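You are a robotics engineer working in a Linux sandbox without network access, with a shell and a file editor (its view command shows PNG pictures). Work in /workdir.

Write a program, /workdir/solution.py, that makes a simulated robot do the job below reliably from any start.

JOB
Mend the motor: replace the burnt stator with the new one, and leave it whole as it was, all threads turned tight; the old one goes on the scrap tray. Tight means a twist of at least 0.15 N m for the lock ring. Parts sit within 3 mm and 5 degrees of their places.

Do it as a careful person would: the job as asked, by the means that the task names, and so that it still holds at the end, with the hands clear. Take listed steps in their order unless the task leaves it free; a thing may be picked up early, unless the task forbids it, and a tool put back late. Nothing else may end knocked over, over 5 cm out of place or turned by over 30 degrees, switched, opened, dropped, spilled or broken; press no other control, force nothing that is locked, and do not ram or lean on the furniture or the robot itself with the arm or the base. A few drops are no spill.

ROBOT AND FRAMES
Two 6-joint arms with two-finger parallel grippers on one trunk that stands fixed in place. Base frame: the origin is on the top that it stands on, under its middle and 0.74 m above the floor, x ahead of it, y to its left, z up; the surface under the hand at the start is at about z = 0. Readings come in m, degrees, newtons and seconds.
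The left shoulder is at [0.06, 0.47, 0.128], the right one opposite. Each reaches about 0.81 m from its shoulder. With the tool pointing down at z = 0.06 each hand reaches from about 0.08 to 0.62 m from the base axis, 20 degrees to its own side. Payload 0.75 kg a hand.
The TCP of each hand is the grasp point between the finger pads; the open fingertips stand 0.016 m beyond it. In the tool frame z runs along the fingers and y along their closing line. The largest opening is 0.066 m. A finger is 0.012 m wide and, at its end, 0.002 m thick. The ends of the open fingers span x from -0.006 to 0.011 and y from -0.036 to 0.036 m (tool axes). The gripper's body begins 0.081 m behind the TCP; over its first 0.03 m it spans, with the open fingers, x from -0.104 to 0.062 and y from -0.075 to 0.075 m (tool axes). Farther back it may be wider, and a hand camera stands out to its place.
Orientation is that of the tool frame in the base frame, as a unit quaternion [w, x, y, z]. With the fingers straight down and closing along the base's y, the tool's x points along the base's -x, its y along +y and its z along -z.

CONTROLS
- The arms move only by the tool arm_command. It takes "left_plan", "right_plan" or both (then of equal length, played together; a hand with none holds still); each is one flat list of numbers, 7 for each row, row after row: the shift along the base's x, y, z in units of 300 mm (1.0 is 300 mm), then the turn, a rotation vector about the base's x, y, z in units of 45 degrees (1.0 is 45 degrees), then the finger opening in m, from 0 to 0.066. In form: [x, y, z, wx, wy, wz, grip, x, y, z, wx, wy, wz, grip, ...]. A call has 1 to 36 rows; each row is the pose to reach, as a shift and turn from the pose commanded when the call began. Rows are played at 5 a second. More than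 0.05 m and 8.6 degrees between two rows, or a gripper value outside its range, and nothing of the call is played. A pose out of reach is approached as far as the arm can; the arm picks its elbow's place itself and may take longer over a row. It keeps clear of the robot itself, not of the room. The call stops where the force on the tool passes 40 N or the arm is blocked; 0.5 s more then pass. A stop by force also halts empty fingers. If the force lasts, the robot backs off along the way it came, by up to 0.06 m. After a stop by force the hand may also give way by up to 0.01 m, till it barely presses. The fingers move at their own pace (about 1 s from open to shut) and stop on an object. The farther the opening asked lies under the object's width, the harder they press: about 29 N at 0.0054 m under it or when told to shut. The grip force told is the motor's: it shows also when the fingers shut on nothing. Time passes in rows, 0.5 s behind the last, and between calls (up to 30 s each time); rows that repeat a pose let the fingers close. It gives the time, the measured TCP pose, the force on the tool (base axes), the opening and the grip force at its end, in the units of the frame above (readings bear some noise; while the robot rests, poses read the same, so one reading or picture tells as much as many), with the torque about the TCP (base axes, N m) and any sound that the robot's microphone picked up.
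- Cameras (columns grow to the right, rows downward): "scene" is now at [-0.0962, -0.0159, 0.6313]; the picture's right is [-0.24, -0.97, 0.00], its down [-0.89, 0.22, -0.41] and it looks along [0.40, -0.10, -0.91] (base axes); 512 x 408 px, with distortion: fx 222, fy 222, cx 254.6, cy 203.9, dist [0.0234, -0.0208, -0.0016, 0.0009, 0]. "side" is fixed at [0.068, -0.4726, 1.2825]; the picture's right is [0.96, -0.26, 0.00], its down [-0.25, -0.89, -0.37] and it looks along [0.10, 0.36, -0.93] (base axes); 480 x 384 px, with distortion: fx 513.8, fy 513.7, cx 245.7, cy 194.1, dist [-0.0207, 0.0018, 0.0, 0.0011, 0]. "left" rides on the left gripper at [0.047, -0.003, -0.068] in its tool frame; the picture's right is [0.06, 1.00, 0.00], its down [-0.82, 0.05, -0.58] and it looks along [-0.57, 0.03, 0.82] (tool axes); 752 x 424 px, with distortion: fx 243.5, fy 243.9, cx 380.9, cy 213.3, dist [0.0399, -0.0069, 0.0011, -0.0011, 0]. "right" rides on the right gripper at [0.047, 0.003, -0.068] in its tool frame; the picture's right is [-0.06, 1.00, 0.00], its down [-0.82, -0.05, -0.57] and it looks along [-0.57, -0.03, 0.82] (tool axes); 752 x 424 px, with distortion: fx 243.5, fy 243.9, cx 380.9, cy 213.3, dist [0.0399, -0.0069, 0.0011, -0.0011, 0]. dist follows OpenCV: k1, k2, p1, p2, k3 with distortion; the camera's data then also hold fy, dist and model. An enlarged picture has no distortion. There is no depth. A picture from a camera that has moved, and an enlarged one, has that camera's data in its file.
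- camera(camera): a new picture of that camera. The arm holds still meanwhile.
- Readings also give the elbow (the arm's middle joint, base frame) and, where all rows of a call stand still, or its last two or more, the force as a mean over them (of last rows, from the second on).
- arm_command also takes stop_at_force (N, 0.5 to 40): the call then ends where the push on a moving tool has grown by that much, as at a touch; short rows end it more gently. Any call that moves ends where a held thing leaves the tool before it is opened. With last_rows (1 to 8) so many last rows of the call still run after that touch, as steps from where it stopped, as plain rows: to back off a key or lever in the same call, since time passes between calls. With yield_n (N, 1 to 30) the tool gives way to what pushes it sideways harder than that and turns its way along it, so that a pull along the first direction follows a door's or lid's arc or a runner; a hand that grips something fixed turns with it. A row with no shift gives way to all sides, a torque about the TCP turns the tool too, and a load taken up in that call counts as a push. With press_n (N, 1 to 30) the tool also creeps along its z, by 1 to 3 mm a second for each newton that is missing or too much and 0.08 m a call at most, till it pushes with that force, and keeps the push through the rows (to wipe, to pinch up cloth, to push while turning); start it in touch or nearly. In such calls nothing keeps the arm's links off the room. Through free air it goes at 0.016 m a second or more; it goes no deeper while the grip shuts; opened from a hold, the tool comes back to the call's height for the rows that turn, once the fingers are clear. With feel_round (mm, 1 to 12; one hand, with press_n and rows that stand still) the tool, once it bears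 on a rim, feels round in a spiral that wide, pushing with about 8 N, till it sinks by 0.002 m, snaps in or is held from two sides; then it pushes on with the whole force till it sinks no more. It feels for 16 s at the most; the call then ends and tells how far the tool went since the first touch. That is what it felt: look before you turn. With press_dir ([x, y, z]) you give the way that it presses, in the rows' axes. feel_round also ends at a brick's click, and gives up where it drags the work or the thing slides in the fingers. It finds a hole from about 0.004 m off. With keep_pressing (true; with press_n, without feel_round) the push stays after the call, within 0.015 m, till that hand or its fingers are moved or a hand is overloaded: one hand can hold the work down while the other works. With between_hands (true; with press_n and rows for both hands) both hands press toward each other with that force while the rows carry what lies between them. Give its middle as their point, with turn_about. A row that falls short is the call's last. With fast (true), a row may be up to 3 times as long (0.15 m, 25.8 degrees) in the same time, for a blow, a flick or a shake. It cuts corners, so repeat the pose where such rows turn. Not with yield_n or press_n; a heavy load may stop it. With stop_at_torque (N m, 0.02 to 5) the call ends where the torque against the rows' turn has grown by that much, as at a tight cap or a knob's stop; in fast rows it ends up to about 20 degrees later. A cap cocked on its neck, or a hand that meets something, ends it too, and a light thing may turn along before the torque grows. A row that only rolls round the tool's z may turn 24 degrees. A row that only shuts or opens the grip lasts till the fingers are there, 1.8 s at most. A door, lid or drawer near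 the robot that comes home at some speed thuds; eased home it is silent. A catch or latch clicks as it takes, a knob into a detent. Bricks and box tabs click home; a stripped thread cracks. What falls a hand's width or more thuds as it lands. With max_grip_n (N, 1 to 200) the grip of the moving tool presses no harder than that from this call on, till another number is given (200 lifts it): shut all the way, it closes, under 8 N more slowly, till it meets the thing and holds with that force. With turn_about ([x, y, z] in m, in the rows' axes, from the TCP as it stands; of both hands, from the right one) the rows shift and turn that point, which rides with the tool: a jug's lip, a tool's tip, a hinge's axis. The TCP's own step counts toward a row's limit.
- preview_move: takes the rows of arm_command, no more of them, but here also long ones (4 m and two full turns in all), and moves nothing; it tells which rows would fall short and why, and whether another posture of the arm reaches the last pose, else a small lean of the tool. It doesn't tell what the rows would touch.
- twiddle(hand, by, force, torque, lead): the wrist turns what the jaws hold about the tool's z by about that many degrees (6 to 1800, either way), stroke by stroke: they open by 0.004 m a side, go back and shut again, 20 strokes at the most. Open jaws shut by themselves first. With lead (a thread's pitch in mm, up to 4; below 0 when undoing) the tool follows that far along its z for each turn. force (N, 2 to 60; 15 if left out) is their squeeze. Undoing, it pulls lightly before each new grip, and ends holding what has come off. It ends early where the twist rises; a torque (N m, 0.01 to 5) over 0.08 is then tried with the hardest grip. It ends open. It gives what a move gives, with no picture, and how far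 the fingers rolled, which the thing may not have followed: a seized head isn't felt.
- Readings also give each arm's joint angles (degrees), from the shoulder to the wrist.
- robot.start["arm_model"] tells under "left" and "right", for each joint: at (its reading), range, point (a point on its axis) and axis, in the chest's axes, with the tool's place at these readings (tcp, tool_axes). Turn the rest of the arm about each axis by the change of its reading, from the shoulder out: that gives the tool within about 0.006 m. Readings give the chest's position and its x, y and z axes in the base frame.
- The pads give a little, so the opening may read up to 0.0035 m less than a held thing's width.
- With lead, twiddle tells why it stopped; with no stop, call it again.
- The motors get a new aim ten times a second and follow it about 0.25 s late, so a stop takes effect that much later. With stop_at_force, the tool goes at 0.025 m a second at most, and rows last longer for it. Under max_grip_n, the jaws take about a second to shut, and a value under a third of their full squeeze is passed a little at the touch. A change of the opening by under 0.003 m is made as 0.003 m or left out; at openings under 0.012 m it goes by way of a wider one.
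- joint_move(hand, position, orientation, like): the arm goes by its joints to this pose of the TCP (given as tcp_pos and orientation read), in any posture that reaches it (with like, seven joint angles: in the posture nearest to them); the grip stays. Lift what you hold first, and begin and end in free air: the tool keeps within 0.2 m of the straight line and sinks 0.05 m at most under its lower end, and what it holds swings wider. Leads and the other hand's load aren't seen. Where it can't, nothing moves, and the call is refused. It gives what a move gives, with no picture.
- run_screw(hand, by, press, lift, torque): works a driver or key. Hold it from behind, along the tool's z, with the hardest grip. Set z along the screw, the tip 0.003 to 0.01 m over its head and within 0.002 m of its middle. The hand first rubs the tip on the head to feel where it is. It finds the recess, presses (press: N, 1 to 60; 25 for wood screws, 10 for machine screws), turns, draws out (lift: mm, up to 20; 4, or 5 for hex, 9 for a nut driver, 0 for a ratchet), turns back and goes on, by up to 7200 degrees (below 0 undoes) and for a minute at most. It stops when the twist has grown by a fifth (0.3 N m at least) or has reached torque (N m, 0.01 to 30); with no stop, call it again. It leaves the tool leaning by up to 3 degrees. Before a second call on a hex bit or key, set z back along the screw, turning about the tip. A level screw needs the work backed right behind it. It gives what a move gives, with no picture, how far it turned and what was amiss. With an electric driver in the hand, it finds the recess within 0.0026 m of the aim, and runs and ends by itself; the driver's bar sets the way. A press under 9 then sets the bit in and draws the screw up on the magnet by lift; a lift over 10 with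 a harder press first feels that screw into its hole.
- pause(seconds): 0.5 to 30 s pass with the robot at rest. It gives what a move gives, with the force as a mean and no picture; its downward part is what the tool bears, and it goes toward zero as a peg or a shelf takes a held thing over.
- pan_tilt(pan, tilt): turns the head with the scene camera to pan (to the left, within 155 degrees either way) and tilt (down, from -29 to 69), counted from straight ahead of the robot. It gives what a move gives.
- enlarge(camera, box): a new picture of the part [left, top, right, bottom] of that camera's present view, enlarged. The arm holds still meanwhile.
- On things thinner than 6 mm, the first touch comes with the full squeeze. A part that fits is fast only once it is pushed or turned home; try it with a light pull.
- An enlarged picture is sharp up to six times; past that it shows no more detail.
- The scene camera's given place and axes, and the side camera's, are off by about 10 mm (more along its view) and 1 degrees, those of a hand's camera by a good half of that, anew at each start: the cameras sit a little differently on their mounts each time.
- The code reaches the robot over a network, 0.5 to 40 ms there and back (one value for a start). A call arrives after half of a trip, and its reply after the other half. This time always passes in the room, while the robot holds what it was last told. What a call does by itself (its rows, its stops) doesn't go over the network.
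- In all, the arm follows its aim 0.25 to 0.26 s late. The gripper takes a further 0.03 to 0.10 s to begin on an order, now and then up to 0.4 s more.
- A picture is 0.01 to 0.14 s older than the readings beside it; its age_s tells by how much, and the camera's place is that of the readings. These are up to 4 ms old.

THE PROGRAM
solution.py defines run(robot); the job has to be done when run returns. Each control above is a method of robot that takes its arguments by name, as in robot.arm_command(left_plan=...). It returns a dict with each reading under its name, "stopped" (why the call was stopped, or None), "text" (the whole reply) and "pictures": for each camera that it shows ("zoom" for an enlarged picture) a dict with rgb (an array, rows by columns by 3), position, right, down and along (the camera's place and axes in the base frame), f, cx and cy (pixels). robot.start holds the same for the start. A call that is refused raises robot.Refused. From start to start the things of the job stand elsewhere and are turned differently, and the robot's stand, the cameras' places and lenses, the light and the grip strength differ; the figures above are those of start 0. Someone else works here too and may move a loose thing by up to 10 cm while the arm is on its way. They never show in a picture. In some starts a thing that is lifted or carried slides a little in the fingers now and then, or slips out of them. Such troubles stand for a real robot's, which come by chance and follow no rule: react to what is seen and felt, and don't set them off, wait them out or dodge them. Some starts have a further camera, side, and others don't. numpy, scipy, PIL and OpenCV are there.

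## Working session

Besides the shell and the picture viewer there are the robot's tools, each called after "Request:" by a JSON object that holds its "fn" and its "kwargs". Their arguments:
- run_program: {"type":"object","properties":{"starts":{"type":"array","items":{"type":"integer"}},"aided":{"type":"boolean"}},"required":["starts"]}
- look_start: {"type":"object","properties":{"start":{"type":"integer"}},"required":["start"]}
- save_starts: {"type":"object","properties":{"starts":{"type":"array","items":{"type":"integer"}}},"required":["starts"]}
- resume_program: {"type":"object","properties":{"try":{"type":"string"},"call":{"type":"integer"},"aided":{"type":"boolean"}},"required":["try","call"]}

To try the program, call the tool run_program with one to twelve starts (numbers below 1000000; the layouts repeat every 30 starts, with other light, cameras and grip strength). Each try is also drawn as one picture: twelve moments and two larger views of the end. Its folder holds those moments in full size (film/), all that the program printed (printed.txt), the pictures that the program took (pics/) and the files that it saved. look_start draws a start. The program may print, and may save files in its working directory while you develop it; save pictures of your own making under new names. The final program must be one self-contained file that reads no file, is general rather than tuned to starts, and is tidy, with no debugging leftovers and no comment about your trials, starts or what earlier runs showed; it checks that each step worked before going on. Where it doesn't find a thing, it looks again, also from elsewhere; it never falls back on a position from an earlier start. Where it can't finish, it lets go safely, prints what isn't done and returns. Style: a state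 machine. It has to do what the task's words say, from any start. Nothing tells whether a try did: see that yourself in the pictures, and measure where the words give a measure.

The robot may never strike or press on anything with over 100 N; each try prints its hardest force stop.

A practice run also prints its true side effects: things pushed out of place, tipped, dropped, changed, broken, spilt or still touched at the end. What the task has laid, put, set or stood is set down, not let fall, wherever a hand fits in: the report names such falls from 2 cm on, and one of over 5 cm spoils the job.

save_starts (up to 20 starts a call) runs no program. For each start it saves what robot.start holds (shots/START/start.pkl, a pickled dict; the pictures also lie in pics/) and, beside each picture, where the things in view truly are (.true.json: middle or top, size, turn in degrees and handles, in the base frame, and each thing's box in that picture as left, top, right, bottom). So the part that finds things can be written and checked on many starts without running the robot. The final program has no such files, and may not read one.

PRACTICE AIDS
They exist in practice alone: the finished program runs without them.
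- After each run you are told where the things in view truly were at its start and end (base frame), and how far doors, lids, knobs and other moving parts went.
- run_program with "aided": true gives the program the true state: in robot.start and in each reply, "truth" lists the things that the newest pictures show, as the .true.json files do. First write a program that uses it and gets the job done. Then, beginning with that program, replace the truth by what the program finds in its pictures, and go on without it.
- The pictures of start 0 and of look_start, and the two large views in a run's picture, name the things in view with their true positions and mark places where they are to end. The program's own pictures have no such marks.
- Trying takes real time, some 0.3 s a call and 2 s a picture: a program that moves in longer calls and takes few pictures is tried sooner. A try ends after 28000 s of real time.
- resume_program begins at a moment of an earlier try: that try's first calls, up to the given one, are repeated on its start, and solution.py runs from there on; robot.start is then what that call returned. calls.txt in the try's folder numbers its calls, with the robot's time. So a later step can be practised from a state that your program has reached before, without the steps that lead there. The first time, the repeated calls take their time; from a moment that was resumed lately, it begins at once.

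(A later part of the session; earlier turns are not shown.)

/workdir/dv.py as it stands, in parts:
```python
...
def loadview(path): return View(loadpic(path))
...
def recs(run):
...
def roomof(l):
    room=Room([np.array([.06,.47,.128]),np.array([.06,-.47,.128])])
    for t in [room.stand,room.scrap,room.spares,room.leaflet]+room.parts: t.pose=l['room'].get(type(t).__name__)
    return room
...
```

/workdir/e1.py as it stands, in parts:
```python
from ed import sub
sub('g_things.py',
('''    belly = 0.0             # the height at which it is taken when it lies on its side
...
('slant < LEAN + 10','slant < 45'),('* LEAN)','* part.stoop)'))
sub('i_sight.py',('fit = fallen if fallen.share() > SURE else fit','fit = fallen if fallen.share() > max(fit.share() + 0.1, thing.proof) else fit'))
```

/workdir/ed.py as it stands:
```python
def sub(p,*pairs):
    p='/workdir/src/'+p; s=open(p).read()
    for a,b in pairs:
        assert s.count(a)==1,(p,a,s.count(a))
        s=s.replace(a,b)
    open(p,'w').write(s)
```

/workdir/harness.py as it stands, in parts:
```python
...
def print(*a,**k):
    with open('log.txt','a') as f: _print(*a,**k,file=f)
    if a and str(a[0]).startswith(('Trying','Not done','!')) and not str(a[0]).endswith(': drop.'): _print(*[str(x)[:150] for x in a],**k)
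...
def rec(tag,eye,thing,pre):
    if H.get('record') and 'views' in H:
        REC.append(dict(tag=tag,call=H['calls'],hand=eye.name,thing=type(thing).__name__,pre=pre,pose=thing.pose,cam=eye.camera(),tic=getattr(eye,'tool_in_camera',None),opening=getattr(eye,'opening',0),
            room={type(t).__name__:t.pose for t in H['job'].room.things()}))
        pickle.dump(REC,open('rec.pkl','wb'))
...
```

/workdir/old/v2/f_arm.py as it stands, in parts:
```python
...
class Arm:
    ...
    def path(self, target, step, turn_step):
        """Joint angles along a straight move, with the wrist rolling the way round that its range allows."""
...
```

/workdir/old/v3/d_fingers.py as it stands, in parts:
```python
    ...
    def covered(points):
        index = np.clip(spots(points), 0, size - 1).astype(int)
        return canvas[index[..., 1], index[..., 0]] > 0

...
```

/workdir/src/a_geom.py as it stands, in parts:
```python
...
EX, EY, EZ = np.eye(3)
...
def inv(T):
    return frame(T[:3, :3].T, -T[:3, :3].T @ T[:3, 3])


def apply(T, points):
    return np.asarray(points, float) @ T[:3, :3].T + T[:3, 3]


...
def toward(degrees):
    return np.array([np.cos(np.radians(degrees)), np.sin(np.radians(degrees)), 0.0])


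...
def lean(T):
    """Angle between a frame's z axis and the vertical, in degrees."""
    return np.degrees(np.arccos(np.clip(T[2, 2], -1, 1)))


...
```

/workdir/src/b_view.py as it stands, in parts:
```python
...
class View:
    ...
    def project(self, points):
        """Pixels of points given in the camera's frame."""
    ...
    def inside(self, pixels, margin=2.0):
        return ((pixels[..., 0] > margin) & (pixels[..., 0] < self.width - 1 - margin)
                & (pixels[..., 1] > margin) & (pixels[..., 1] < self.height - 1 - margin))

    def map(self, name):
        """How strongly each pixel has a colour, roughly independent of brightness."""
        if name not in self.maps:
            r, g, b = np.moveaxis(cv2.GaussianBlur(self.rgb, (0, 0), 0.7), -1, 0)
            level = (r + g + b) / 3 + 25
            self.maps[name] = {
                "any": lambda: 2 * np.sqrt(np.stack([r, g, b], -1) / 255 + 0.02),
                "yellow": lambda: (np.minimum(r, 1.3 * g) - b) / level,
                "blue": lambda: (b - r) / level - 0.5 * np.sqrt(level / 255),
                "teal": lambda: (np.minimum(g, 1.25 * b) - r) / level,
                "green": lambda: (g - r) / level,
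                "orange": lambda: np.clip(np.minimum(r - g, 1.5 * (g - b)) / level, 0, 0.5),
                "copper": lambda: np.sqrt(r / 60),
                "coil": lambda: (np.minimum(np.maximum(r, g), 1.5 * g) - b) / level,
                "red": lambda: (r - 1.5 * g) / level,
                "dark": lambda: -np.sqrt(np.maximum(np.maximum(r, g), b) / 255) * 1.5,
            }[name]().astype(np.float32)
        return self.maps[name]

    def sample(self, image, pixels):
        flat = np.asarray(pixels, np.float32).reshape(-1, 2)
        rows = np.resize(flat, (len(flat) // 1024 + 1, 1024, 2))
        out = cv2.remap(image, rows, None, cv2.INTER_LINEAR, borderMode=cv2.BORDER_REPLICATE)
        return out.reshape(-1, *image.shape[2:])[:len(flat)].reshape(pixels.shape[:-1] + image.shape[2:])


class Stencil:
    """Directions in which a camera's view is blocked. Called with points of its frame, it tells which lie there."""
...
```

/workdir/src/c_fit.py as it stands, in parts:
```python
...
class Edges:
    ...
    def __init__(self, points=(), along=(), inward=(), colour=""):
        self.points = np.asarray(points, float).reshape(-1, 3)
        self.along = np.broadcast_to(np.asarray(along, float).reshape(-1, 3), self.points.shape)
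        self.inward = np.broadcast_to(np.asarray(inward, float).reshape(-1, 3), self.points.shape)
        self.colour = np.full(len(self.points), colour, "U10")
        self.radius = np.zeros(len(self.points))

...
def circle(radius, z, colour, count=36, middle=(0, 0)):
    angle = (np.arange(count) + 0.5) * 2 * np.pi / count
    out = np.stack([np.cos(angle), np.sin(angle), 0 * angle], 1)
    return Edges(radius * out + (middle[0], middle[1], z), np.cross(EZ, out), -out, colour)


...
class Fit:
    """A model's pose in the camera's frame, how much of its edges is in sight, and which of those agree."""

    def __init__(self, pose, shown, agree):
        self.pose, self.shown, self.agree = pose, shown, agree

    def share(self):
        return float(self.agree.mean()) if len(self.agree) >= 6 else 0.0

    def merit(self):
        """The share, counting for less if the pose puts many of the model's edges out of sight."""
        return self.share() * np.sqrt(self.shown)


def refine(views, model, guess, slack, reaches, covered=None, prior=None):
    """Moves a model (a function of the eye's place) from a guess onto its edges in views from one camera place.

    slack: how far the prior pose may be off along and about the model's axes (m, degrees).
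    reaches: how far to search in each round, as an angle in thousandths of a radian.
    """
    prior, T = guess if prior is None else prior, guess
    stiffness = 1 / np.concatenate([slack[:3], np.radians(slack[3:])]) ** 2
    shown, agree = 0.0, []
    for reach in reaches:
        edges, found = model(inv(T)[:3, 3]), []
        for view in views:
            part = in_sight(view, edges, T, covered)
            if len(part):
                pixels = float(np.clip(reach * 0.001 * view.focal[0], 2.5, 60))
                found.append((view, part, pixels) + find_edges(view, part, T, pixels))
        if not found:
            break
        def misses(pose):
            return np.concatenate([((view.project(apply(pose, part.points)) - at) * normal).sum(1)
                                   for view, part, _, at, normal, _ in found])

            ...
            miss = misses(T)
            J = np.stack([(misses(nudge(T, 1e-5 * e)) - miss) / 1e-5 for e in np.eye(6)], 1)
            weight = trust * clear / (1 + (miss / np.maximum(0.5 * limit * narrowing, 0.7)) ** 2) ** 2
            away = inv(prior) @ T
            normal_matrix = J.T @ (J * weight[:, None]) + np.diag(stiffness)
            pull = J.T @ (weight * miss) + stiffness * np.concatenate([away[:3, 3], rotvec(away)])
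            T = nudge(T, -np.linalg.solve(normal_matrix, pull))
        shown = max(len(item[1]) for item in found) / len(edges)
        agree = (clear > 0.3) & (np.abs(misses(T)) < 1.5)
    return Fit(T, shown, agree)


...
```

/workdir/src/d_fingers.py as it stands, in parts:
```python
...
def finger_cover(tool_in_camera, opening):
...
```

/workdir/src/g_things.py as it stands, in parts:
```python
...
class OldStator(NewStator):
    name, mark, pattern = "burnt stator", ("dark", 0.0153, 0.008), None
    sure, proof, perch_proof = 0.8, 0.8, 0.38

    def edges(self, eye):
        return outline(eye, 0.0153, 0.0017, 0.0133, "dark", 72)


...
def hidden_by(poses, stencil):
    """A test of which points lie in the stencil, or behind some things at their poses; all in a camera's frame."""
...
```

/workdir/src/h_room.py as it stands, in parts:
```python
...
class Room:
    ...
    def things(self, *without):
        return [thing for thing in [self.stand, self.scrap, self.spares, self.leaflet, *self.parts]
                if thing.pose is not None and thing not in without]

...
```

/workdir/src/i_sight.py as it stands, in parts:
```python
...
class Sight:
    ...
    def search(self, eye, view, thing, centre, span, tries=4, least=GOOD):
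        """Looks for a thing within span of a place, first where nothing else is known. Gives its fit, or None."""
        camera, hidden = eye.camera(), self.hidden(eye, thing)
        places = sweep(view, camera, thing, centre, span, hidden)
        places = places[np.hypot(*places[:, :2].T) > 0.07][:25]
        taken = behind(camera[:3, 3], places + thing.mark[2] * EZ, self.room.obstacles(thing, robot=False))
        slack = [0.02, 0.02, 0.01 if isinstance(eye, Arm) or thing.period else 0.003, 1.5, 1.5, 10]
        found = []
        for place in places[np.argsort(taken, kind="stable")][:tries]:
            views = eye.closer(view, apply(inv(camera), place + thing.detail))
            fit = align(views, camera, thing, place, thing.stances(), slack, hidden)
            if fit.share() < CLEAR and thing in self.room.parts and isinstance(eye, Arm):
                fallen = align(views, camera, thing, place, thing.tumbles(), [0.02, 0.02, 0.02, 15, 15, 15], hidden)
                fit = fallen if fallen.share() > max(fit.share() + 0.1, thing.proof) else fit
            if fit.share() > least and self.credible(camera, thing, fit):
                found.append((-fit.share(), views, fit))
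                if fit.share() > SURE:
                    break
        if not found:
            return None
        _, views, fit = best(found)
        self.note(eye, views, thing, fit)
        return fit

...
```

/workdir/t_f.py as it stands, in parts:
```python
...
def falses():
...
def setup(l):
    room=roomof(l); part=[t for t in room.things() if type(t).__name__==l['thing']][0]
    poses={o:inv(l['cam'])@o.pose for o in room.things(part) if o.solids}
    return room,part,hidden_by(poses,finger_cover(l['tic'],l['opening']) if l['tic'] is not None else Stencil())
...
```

View /workdir/v/c.png

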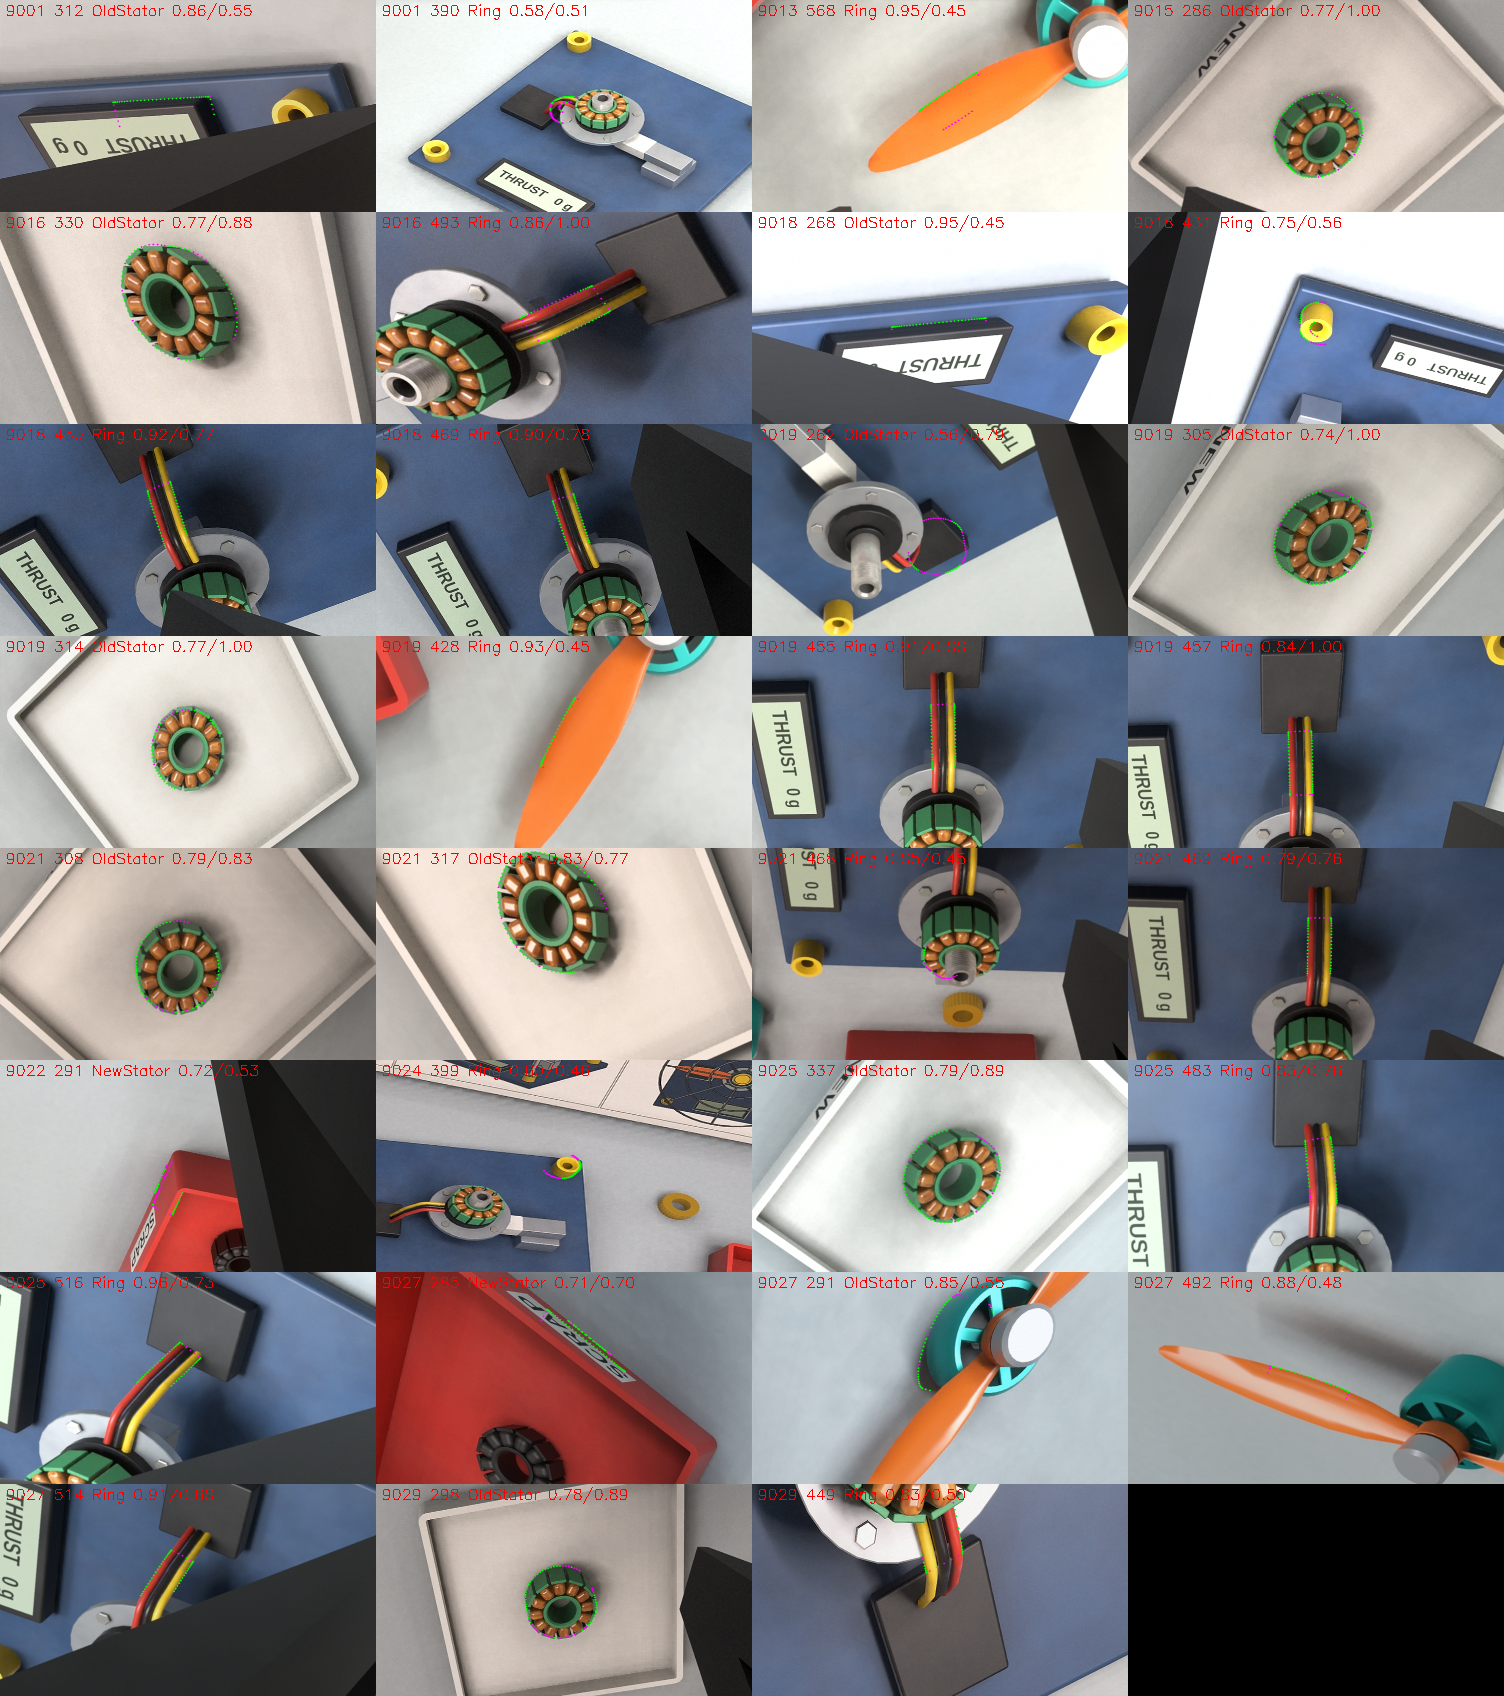

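```bash
cd /workdir && cat > t_e.py <<'EOF'
from ed import sub
sub('c_fit.py',("""    def __init__(self, pose, shown, agree):
        self.pose, self.shown, self.agree = pose, shown, agree
""","""    def __init__(self, pose, shown, agree, normals):
        self.pose, self.shown, self.agree, self.normals = pose, shown, agree, normals
"""),("""        return self.share() * np.sqrt(self.shown)
""","""        return self.share() * np.sqrt(self.shown)

    def least_share(self):
        \"\"\"The share among the edges of the direction that agrees worst; low if only straight lines were matched.\"\"\"
        weights = (self.normals @ np.array([toward(way)[:2] for way in range(0, 180, 10)]).T) ** 8
        return float((self.agree @ weights / (weights.sum(0) + 4)).min())
"""),("    shown, agree = 0.0, []\n","    shown, agree, normals = 0.0, np.zeros(0), np.zeros((0, 2))\n"),
("""        agree = (clear > 0.3) & (np.abs(misses(T)) < 1.5)
    return Fit(T, shown, agree)""","""        agree, normals = (clear > 0.3) & (np.abs(misses(T)) < 1.5), np.concatenate([item[4] for item in found])
    return Fit(T, shown, agree, normals)"""))
EOF
python3 t_e.py; cat > t_x.py <<'EOF'
from t_f import *
import collections,sys
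if sys.argv[1]=='0':
  for l in falses():
    if l['kind']!='FALSE': continue
    room,part,hid=setup(l); views=[loadview(f) for f in l['files']]
    f=refine(views,part.model,l['fit'],[.002]*3+[1]*3,[4],hid)
    print('F',l['run'][-4:],l['call'],l['thing'],'%.2f %.2f least %.2f lean %.0f'%(f.share(),f.shown,f.least_share(),lean(l['pose'])))
d=collections.defaultdict(list)
for run in sorted(glob.glob('runs/0[4-7]*'))[int(sys.argv[1])::2]:
    if not os.path.exists(run+'/rec.pkl'): continue
    try: L=recs(run)
    except Exception as e: continue
    for l in L:
        if l['tag']!='search' or l['pose'] is None or 'room' not in l: continue
        if l['pre'] is not None and np.array_equal(l['pre'],l['pose']): continue
        if lean(l['pose'])<5 and run<'runs/06' and l['thing']!='OldStator': continue
        room,part,hid=setup(l); views=[loadview(f) for f in l['files']]
        f=refine(views,part.model,inv(l['cam'])@l['pose'],[.01]*3+[3,3,3],[8,5,4],hid)
        if f.share()>.55: d[l['thing'],l['hand']=='scene',lean(l['pose'])>5].append((round(f.least_share(),2),round(f.share(),2),round(f.shown,2),run[5:],l['call']))
for k,v in sorted(d.items()): v.sort(); print(k,len(v),v[:6])
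EOF
(timeout 500 python3 t_x.py 0 > o1.txt 2>&1 & timeout 500 python3 t_x.py 1 > o2.txt 2>&1; wait); cat o1.txt o2.txt | sed 's/np.True_/T/;s/np.False_/F/'
```

```text
F 9001 312 OldStator 0.85 0.55 least 0.19 lean 108
F 9001 390 Ring 0.57 0.51 least 0.29 lean 0
F 9013 568 Ring 0.72 0.59 least 0.00 lean 100
F 9015 286 OldStator 0.76 1.00 least 0.46 lean 1
F 9016 330 OldStator 0.75 0.87 least 0.55 lean 1
F 9016 493 Ring 0.87 1.00 least 0.17 lean 89
F 9018 268 OldStator 0.95 0.46 least 0.00 lean 61
F 9018 431 Ring 0.80 0.51 least 0.53 lean 1
F 9018 450 Ring 0.91 0.79 least 0.06 lean 93
F 9018 469 Ring 0.90 0.78 least 0.00 lean 88
F 9019 262 OldStator 0.54 0.80 least 0.36 lean 0
F 9019 305 OldStator 0.75 1.00 least 0.48 lean 0
F 9019 314 OldStator 0.90 0.69 least 0.58 lean 2
F 9019 428 Ring 0.93 0.45 least 0.00 lean 89
F 9019 455 Ring 0.91 0.89 least 0.00 lean 89
F 9019 457 Ring 0.84 1.00 least 0.00 lean 89
F 9021 308 OldStator 0.82 0.82 least 0.46 lean 1
F 9021 317 OldStator 0.83 0.77 least 0.51 lean 0
F 9021 468 Ring 0.82 0.45 least 0.25 lean 103
F 9021 469 Ring 0.79 0.77 least 0.00 lean 92
F 9022 291 NewStator 0.44 0.58 least 0.00 lean 68
F 9024 399 Ring 0.62 0.41 least 0.14 lean 0
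F 9025 337 OldStator 0.82 0.89 least 0.61 lean 1
F 9025 483 Ring 0.81 0.77 least 0.01 lean 92
F 9025 516 Ring 0.96 0.72 least 0.20 lean 96
F 9027 285 NewStator 0.72 0.70 least 0.00 lean 73
F 9027 291 OldStator 0.84 0.55 least 0.43 lean 96
F 9027 492 Ring 0.86 0.48 least 0.08 lean 42
F 9027 514 Ring 0.90 0.67 least 0.06 lean 96
F 9029 298 OldStator 0.79 0.90 least 0.41 lean 1
F 9029 449 Ring 0.82 0.38 least 0.08 lean 97
('Guard', False, F) 15 [(0.51, 0.69, 0.59, '068_start3018', 596), (0.52, 0.58, 0.81, '077_start6031', 619), (0.57, 0.67, 0.81, '077_start6043', 554), (0.72, 0.81, 0.82, '077_start6046', 592), (0.73, 0.81, 0.82, '077_start6038', 578), (0.79, 0.84, 0.81, '071_start6011', 605)]
('Guard', False, T) 1 [(0.7, 0.76, 0.91, '045_start44', 51)]
('NewStator', False, F) 22 [(0.39, 0.58, 1.0, '070_start6017', 232), (0.44, 0.63, 1.0, '079_start9016', 341), (0.59, 0.77, 1.0, '079_start9019', 333), (0.67, 0.82, 1.0, '070_start6013', 236), (0.68, 0.84, 1.0, '079_start9013', 337), (0.71, 0.84, 1.0, '072_start6013', 232)]
('NewStator', False, T) 2 [(0.55, 0.7, 1.0, '079_start9013', 426), (0.65, 0.83, 1.0, '042_start3', 618)]
('NewStator', True, F) 6 [(0.3, 0.6, 1.0, '079_start9016', 18), (0.6, 0.77, 1.0, '070_start6017', 18), (0.62, 0.76, 1.0, '077_start6043', 18), (0.62, 0.77, 1.0, '070_start6001', 18), (0.62, 0.77, 1.0, '072_start6005', 18), (0.64, 0.79, 1.0, '079_start9019', 18)]
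('OldStator', False, F) 6 [(0.17, 0.75, 0.52, '070_start6001', 325), (0.56, 0.86, 1.0, '044_start15', 304), (0.6, 0.87, 1.0, '044_start15', 298), (0.69, 0.92, 1.0, '045_start33', 320), (0.87, 0.98, 1.0, '044_start17', 202), (0.89, 0.99, 1.0, '044_start17', 207)]
('OldStator', False, T) 2 [(0.13, 0.79, 0.49, '070_start6001', 478), (0.76, 0.92, 1.0, '045_start33', 279)]
('Ring', False, F) 17 [(0.76, 0.88, 1.0, '070_start6009', 276), (0.77, 0.91, 1.0, '077_start6041', 288), (0.77, 0.94, 1.0, '072_start6013', 284), (0.82, 0.92, 1.0, '077_start6034', 298), (0.82, 0.93, 1.0, '072_start6005', 294), (0.83, 0.94, 1.0, '077_start6038', 293)]
('Ring', False, T) 1 [(0.39, 0.98, 0.35, '045_start44', 296)]
('Rotor', False, F) 17 [(0.54, 0.81, 1.0, '077_start6031', 86), (0.56, 0.82, 1.0, '070_start6001', 87), (0.61, 0.71, 1.0, '077_start6034', 520), (0.65, 0.88, 1.0, '070_start6017', 526), (0.67, 0.84, 1.0, '070_start6005', 494), (0.67, 0.89, 1.0, '077_start6038', 519)]
('Rotor', False, T) 3 [(0.3, 0.82, 0.2, '044_start15', 88), (0.56, 0.85, 1.0, '047_start66', 152), (0.59, 0.82, 1.0, '044_start15', 96)]
('ScrapTray', False, F) 20 [(0.38, 0.98, 0.51, '077_start6046', 222), (0.44, 0.98, 0.66, '079_start9029', 191), (0.45, 0.84, 0.51, '079_start9016', 208), (0.47, 0.85, 0.66, '079_start9013', 203), (0.48, 0.93, 0.68, '079_start9025', 230), (0.52, 0.94, 0.69, '077_start6031', 234)]
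('ScrapTray', True, F) 20 [(0.21, 0.62, 1.0, '077_start6034', 17), (0.31, 0.65, 1.0, '072_start6005', 17), (0.4, 0.94, 1.0, '070_start6005', 17), (0.4, 0.94, 1.0, '070_start6013', 17), (0.4, 0.94, 1.0, '072_start6013', 17), (0.4, 0.94, 1.0, '079_start9013', 17)]
('Stand', True, F) 20 [(0.55, 0.7, 1.0, '079_start9013', 16), (0.57, 0.67, 1.0, '079_start9029', 16), (0.59, 0.67, 1.0, '079_start9022', 16), (0.6, 0.69, 1.0, '079_start9025', 16), (0.6, 0.71, 1.0, '070_start6017', 16), (0.6, 0.73, 1.0, '072_start6013', 16)]
('Guard', False, F) 11 [(0.53, 0.69, 0.82, '070_start6003', 610), (0.7, 0.82, 0.81, '077_start6032', 563), (0.71, 0.79, 0.84, '077_start6040', 579), (0.71, 0.8, 0.82, '077_start6044', 547), (0.75, 0.84, 0.8, '070_start6015', 581), (0.78, 0.84, 0.8, '067_start3018', 599)]
('Guard', False, T) 3 [(0.8, 0.88, 0.84, '045_start9', 51), (0.82, 0.89, 0.79, '045_start36', 46), (0.85, 0.9, 0.59, '045_start31', 52)]
('NewStator', False, F) 21 [(0.43, 0.58, 1.0, '070_start6028', 244), (0.49, 0.68, 1.0, '077_start6042', 232), (0.54, 0.75, 1.0, '079_start9024', 329), (0.61, 0.78, 1.0, '070_start6007', 227), (0.62, 0.8, 1.0, '079_start9015', 312), (0.64, 0.76, 1.0, '079_start9021', 338)]
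('NewStator', False, T) 2 [(0.54, 0.77, 1.0, '045_start9', 284), (0.63, 0.85, 1.0, '045_start9', 338)]
('NewStator', True, F) 12 [(0.2, 0.56, 1.0, '077_start6042', 19), (0.24, 0.61, 1.0, '079_start9018', 21), (0.24, 0.61, 1.0, '079_start9024', 21), (0.28, 0.61, 1.0, '070_start6019', 21), (0.59, 0.76, 1.0, '079_start9015', 18), (0.6, 0.76, 1.0, '077_start6030', 18)]
('OldStator', False, F) 5 [(0.45, 0.8, 0.39, '044_start18', 303), (0.61, 0.82, 1.0, '077_start6036', 254), (0.72, 0.96, 0.61, '045_start36', 283), (0.8, 0.98, 0.73, '045_start36', 277), (0.84, 0.98, 0.68, '045_start36', 257)]
('OldStator', False, T) 2 [(0.49, 0.87, 0.33, '044_start18', 308), (0.6, 0.79, 1.0, '077_start6036', 212)]
('Ring', False, F) 20 [(0.52, 0.79, 1.0, '070_start6011', 279), (0.76, 0.88, 1.0, '077_start6040', 284), (0.77, 0.92, 1.0, '077_start6036', 361), (0.78, 0.92, 1.0, '070_start6007', 280), (0.79, 0.92, 1.0, '070_start6028', 305), (0.79, 0.93, 1.0, '077_start6030', 288)]
('Ring', False, T) 8 [(0.0, 0.75, 0.48, '070_start6011', 579), (0.0, 0.88, 0.5, '070_start6011', 477), (0.04, 0.89, 0.48, '070_start6011', 454), (0.09, 0.59, 0.71, '070_start6011', 538), (0.15, 0.57, 0.72, '070_start6011', 499), (0.83, 0.96, 0.88, '044_start16', 182)]
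('Ring', True, F) 2 [(0.36, 0.66, 0.56, '070_start6011', 397), (0.5, 0.75, 0.61, '070_start6011', 382)]
('Ring', True, T) 1 [(0.49, 0.63, 0.5, '070_start6011', 574)]
('Rotor', False, F) 14 [(0.6, 0.82, 1.0, '077_start6040', 521), (0.62, 0.81, 1.0, '070_start6019', 512), (0.65, 0.88, 1.0, '070_start6003', 527), (0.66, 0.89, 1.0, '077_start6036', 581), (0.67, 0.84, 1.0, '077_start6030', 510), (0.71, 0.87, 1.0, '070_start6003', 547)]
('Rotor', False, T) 5 [(0.5, 0.79, 1.0, '043_start3', 266), (0.53, 0.82, 0.94, '051_start66', 159), (0.63, 0.79, 1.0, '045_start16', 94), (0.63, 0.88, 1.0, '051_start66', 224), (0.71, 0.83, 1.0, '047_start74', 593)]
('ScrapTray', False, F) 21 [(0.18, 0.79, 0.59, '077_start6036', 264), (0.36, 0.81, 0.76, '079_start9018', 193), (0.39, 0.82, 0.75, '070_start6019', 202), (0.43, 1.0, 0.69, '072_start6003', 224), (0.45, 0.9, 0.69, '079_start9001', 205), (0.51, 0.85, 0.64, '072_start6011', 198)]
('ScrapTray', True, F) 21 [(0.19, 0.62, 1.0, '070_start6028', 17), (0.2, 0.62, 1.0, '070_start6015', 17), (0.21, 0.62, 1.0, '077_start6044', 17), (0.21, 0.62, 1.0, '079_start9015', 17), (0.32, 0.94, 0.81, '077_start6036', 17), (0.41, 0.94, 1.0, '079_start9027', 17)]
('Stand', True, F) 21 [(0.54, 0.65, 1.0, '077_start6040', 16), (0.55, 0.66, 1.0, '070_start6028', 16), (0.59, 0.71, 1.0, '077_start6032', 16), (0.6, 0.71, 1.0, '077_start6036', 16), (0.61, 0.74, 1.0, '079_start9015', 16), (0.62, 0.72, 1.0, '077_start6030', 16)]
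```

```bash
cd /workdir && cat > t_e.py <<'EOF'
from ed import sub
sub('i_sight.py',("""                fit = fallen if fallen.share() > max(fit.share() + 0.1, thing.proof) else fit
""","""                if fallen.share() > max(fit.share() + 0.1, thing.proof) and fallen.least_share() > 0.33:
                    fit = fallen
"""))
sub('b_view.py',("""/ 255) * 1.5,
""","""/ 255) * 1.5,
                "soot": lambda: self.map("dark") - 1.2 * np.ptp([r, g, b], axis=0) / level,
"""))
sub('g_things.py',('"burnt stator", ("dark", 0.0153, 0.008), None','"burnt stator", ("soot", 0.0153, 0.008), None'))
EOF
python3 t_e.py; cat > t_x.py <<'EOF'
from t_f import *
def scores(view,camera,thing,centre,span,covered,colour):
    _, radius, height = thing.mark
    image = np.maximum(view.map(colour), np.median(view.map(colour)))
    step = np.clip(radius / 3, 0.004, 0.012)
    grid = np.stack(np.meshgrid(*[np.arange(-s, s + 1e-6, step) for s in span], [height], indexing="ij"), -1)[:, :, 0]
    means = []
    for spots in (circle(0.45 * radius, 0, "", 7) + circle(0.8 * radius, 0, "", 13), circle(1.65 * radius, 0, "", 16)):
        points = apply(inv(camera), (centre + grid)[:, :, None] + spots.points)
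        pixels = view.project(points)
        valid = view.inside(pixels) & (points[..., 2] > 0.02) & (True if covered is None else ~covered(points))
        means.append(((view.sample(image, pixels) * valid).sum(2) / np.maximum(valid.sum(2), 1), valid.mean(2)))
    score = (means[0][0] - means[1][0]) * np.minimum(1, 2 * np.minimum(means[0][1], means[1][1])) ** 2
    peaks = (score == ndimage.maximum_filter(score, int(2 * radius / step) + 1)) & (score > 0.02)
    o=np.argsort(-score[peaks]); return (centre+grid[peaks])[o],score[peaks][o]
def show(tag,l,place):
    room=roomof(l); old=room.old; poses={o:inv(l['cam'])@o.pose for o in room.things(old) if o.solids and not(tag!='true' and o is room.new)}
    hid=hidden_by(poses,finger_cover(l['tic'],l['opening']) if l['tic'] is not None else Stencil()); v=loadview(l['files'][0]); s=''
    for c in ('dark','soot'):
        P,S=scores(v,l['cam'],old,place*(1,1,0),(.15,.15),hid,c); k=[i for i in range(len(P)) if np.hypot(*(P[i]-place)[:2])<.018]
        s+=f' {c}: '+(f'rank {k[0]} score {S[k[0]]:.2f}' if k else 'none')+f' (n={int((S>.06).sum())})'
    print(tag,l['run'][5:],l['call'],s)
for l in falses():
    if l['kind']=='FALSE' and l['thing']=='OldStator': show('false',l,l['pose'][:3,3])
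n=0
for run in sorted(glob.glob('runs/0[4-7]*')):
    if not os.path.exists(run+'/rec.pkl'): continue
    try: L=recs(run)
    except Exception as e: continue
    for l in L:
        l['run']=run
        if l['tag'] not in('search','locate') or l['pose'] is None or 'room' not in l: continue
        if l['pre'] is not None and np.array_equal(l['pre'],l['pose']): continue
        if l['thing']=='OldStator' and (l['tag']=='search' or run[5:8]=='077'): show('true',l,apply(l['pose'],.008*EZ))
        if l['thing']=='NewStator' and l['tag']=='search' and run[5:8]=='077': show('new',l,l['pose'][:3,3])
EOF
python3 t_x.py
```

```text
false 079_start9001 312  dark: rank 1 score 0.25 (n=7) soot: rank 0 score 0.21 (n=5)
false 079_start9015 286  dark: rank 0 score 0.18 (n=2) soot: rank 4 score 0.04 (n=3)
false 079_start9016 330  dark: rank 3 score 0.08 (n=4) soot: rank 3 score 0.07 (n=4)
false 079_start9018 268  dark: rank 1 score 0.24 (n=4) soot: rank 1 score 0.06 (n=1)
false 079_start9019 262  dark: rank 0 score 0.32 (n=11) soot: rank 0 score 0.45 (n=10)
false 079_start9019 305  dark: rank 0 score 0.28 (n=4) soot: rank 3 score 0.06 (n=4)
false 079_start9019 314  dark: rank 0 score 0.12 (n=1) soot: rank 0 score 0.04 (n=0)
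false 079_start9021 308  dark: rank 1 score 0.21 (n=5) soot: rank 5 score 0.07 (n=6)
false 079_start9021 317  dark: rank 0 score 0.20 (n=2) soot: rank 1 score 0.09 (n=2)
false 079_start9025 337  dark: rank 0 score 0.18 (n=4) soot: rank 2 score 0.04 (n=1)
false 079_start9027 291  dark: rank 2 score 0.15 (n=6) soot: none (n=3)
false 079_start9029 298  dark: rank 2 score 0.26 (n=5) soot: rank 4 score 0.08 (n=6)
true 044_start15 298  dark: rank 0 score 0.47 (n=13) soot: rank 0 score 0.50 (n=15)
true 044_start15 304  dark: rank 0 score 0.45 (n=7) soot: rank 0 score 0.44 (n=8)
true 044_start17 202  dark: rank 0 score 0.50 (n=12) soot: rank 0 score 0.44 (n=14)
true 044_start17 207  dark: rank 0 score 0.37 (n=4) soot: rank 0 score 0.40 (n=9)
true 044_start18 303  dark: rank 2 score 0.16 (n=11) soot: rank 1 score 0.24 (n=8)
true 044_start18 308  dark: none (n=5) soot: none (n=6)
true 045_start33 279  dark: rank 0 score 0.43 (n=4) soot: rank 0 score 0.19 (n=2)
true 045_start33 320  dark: rank 0 score 0.66 (n=8) soot: rank 0 score 0.59 (n=5)
true 045_start36 257  dark: rank 0 score 0.51 (n=19) soot: rank 0 score 0.41 (n=14)
true 045_start36 277  dark: rank 0 score 0.50 (n=15) soot: rank 0 score 0.41 (n=15)
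true 045_start36 283  dark: rank 0 score 0.40 (n=9) soot: rank 0 score 0.50 (n=12)
true 070_start6001 325  dark: none (n=9) soot: none (n=9)
true 070_start6001 478  dark: rank 0 score 0.36 (n=11) soot: rank 0 score 0.39 (n=5)
new 077_start6030 18  dark: rank 0 score 0.21 (n=3) soot: rank 8 score 0.02 (n=1)
true 077_start6030 224  dark: rank 0 score 0.49 (n=5) soot: rank 0 score 0.40 (n=2)
new 077_start6030 238  dark: rank 0 score 0.26 (n=3) soot: rank 1 score 0.14 (n=7)
new 077_start6031 21  dark: rank 0 score 0.17 (n=3) soot: none (n=1)
true 077_start6031 250  dark: rank 0 score 0.53 (n=7) soot: rank 0 score 0.49 (n=3)
new 077_start6031 262  dark: rank 0 score 0.25 (n=6) soot: rank 0 score 0.16 (n=6)
new 077_start6032 18  dark: rank 0 score 0.25 (n=3) soot: rank 1 score 0.05 (n=0)
true 077_start6032 212  dark: rank 0 score 0.55 (n=5) soot: rank 0 score 0.71 (n=5)
new 077_start6032 224  dark: rank 0 score 0.31 (n=4) soot: rank 1 score 0.18 (n=8)
new 077_start6034 21  dark: rank 0 score 0.23 (n=4) soot: rank 5 score 0.05 (n=2)
true 077_start6034 231  dark: rank 0 score 0.46 (n=7) soot: rank 0 score 0.39 (n=3)
new 077_start6034 245  dark: rank 0 score 0.29 (n=7) soot: rank 1 score 0.19 (n=11)
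new 077_start6036 21  dark: rank 0 score 0.22 (n=2) soot: none (n=1)
true 077_start6036 212  dark: rank 1 score 0.23 (n=10) soot: rank 1 score 0.28 (n=9)
true 077_start6036 217  dark: rank 0 score 0.36 (n=6) soot: rank 0 score 0.48 (n=7)
true 077_start6036 221  dark: rank 0 score 0.31 (n=7) soot: rank 0 score 0.48 (n=7)
true 077_start6036 254  dark: rank 0 score 0.46 (n=14) soot: rank 0 score 0.50 (n=12)
true 077_start6036 258  dark: rank 0 score 0.47 (n=5) soot: rank 0 score 0.48 (n=6)
true 077_start6036 281  dark: rank 0 score 0.46 (n=5) soot: rank 0 score 0.59 (n=6)
new 077_start6036 297  dark: rank 0 score 0.29 (n=7) soot: rank 1 score 0.11 (n=8)
new 077_start6038 21  dark: rank 0 score 0.21 (n=1) soot: rank 7 score 0.02 (n=0)
true 077_start6038 215  dark: rank 0 score 0.52 (n=7) soot: rank 0 score 0.58 (n=5)
new 077_start6038 228  dark: rank 0 score 0.35 (n=8) soot: rank 1 score 0.13 (n=8)
new 077_start6040 21  dark: rank 0 score 0.28 (n=2) soot: rank 2 score 0.07 (n=3)
true 077_start6040 222  dark: rank 0 score 0.54 (n=7) soot: rank 0 score 0.61 (n=5)
new 077_start6040 235  dark: rank 0 score 0.28 (n=6) soot: rank 3 score 0.16 (n=5)
new 077_start6041 21  dark: rank 0 score 0.23 (n=3) soot: none (n=3)
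true 077_start6041 220  dark: rank 0 score 0.50 (n=3) soot: rank 0 score 0.45 (n=3)
new 077_start6041 233  dark: rank 0 score 0.34 (n=9) soot: rank 1 score 0.14 (n=10)
new 077_start6042 19  dark: rank 0 score 0.25 (n=8) soot: rank 11 score 0.02 (n=6)
true 077_start6042 217  dark: rank 0 score 0.57 (n=8) soot: rank 0 score 0.68 (n=4)
new 077_start6042 232  dark: rank 0 score 0.29 (n=8) soot: rank 1 score 0.17 (n=8)
new 077_start6043 18  dark: rank 0 score 0.20 (n=3) soot: none (n=3)
true 077_start6043 214  dark: rank 0 score 0.51 (n=8) soot: rank 0 score 0.39 (n=2)
new 077_start6043 229  dark: rank 0 score 0.38 (n=7) soot: rank 1 score 0.16 (n=8)
new 077_start6044 21  dark: rank 0 score 0.22 (n=3) soot: rank 9 score 0.02 (n=2)
true 077_start6044 217  dark: rank 0 score 0.54 (n=6) soot: rank 0 score 0.57 (n=3)
new 077_start6044 229  dark: rank 1 score 0.22 (n=9) soot: rank 2 score 0.11 (n=9)
new 077_start6046 18  dark: rank 0 score 0.26 (n=7) soot: rank 12 score 0.03 (n=8)
true 077_start6046 239  dark: rank 0 score 0.27 (n=2) soot: rank 0 score 0.41 (n=4)
new 077_start6046 252  dark: rank 0 score 0.25 (n=5) soot: rank 1 score 0.15 (n=6)
```

```bash
cd /workdir && ls && cat build.sh && wc -l src/*.py && grep -n "vivid\|soot" src/*.py && diff -r src old/v11 | head -150
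```

```text
__pycache__
build.sh
dev.sh
devhelp.py
dv.py
e.py
e1.py
ed.py
geo19.pkl
harness.py
keep.pkl
lib0.py
montage.py
o1.txt
o2.txt
old
pics
play010.pkl
runs
shots
solution.py
src
start0
t_bench.py
t_e.py
t_f.py
t_fing.py
t_geo.py
t_geo2.py
t_geo3.py
t_geo4.py
t_hold.py
t_keep.py
t_kin.py
t_leaf.py
t_maps.py
t_mc.py
t_room.py
t_scene.py
t_servo.py
t_servo2.py
t_servo3.py
t_show.py
t_sweep.py
t_top.py
t_x.py
v
x_bare.py
x_body.py
x_cmd.py
x_false.py
x_graft.py
x_push.py
x_reach.py
x_slip.py
x_tip.py
x_trace.py
x_tw.py
#!/bin/bash
cd /workdir; cat src/*.py "$@" > solution.py; python3 -m py_compile solution.py
    83 src/a_geom.py
    93 src/b_view.py
   230 src/c_fit.py
    44 src/d_fingers.py
    50 src/e_kin.py
   261 src/f_arm.py
   384 src/g_things.py
   235 src/h_room.py
   190 src/i_sight.py
   514 src/j_job.py
  2084 total
src/b_view.py:59:                "soot": lambda: self.map("dark") - 1.2 * np.ptp([r, g, b], axis=0) / level,
src/g_things.py:31:    vivid = 0.06            # by how much that patch stands out, at the least
src/g_things.py:79:    vivid, floor = 0.5, 0.004
src/g_things.py:250:    vivid, proof, perch_proof = 0.16, 0.74, 0.85
src/g_things.py:275:    name, mark, pattern = "burnt stator", ("soot", 0.0153, 0.008), None
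src/g_things.py:313:    peaks = (score == ndimage.maximum_filter(score, int(2 * radius / step) + 1)) & (score > thing.vivid)
diff -r src/b_view.py old/v11/b_view.py
59d58
<                 "soot": lambda: self.map("dark") - 1.2 * np.ptp([r, g, b], axis=0) / level,
diff -r src/c_fit.py old/v11/c_fit.py
155,156c155,156
<     def __init__(self, pose, shown, agree, normals):
<         self.pose, self.shown, self.agree, self.normals = pose, shown, agree, normals
---
>     def __init__(self, pose, shown, agree):
>         self.pose, self.shown, self.agree = pose, shown, agree
165,169d164
<     def least_share(self):
<         """The share among the edges of the direction that agrees worst; low if only straight lines were matched."""
<         weights = (self.normals @ np.array([toward(way)[:2] for way in range(0, 180, 10)]).T) ** 8
<         return float((self.agree @ weights / (weights.sum(0) + 4)).min())
< 
179c174
<     shown, agree, normals = 0.0, np.zeros(0), np.zeros((0, 2))
---
>     shown, agree = 0.0, []
206,207c201,202
<         agree, normals = (clear > 0.3) & (np.abs(misses(T)) < 1.5), np.concatenate([item[4] for item in found])
<     return Fit(T, shown, agree, normals)
---
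>         agree = (clear > 0.3) & (np.abs(misses(T)) < 1.5)
>     return Fit(T, shown, agree)
diff -r src/g_things.py old/v11/g_things.py
99d98
<     solids = [((depth, -0.21, 0), (depth + 0.03, 0.21, 2 * depth)) for depth in np.arange(0.015, 0.14, 0.03)]
256,257c255
<         edges, bore_shows = outline(eye, 0.0119, 0.0, 0.0088, "yellow", 56), unit(eye)[2] > 0.3
<         return edges + circle(0.0061, 0.0088, "any", 24) if bore_shows else edges
---
>         return outline(eye, 0.0119, 0.0, 0.0088, "yellow", 56) + circle(0.0061, 0.0088, "any", 24)
275c273
<     name, mark, pattern = "burnt stator", ("soot", 0.0153, 0.008), None
---
>     name, mark, pattern = "burnt stator", ("dark", 0.0153, 0.008), None
diff -r src/i_sight.py old/v11/i_sight.py
65,67c65,66
<                 if fallen.share() > max(fit.share() + 0.1, thing.proof) and fallen.least_share() > 0.33:
<                     fit = fallen
<             if fit.share() > least and self.credible(camera, thing, fit):
---
>                 fit = fallen if fallen.share() > max(fit.share() + 0.1, thing.proof) else fit
>             if fit.share() > least and fit.shown > (0.45 if thing in self.room.parts else 0.3):
76,82d74
< 
<     def credible(self, camera, thing, fit):
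<         """Whether enough of a thing is in sight at a fit's pose and, if it is a part, all of it is above the table."""
<         if thing not in self.room.parts:
<             return fit.shown > 0.3
<         points = apply(camera @ fit.pose, thing.edges(inv(fit.pose)[:3, 3]).points)
<         return fit.shown > 0.45 and points[:, 2].min() > -0.01
```

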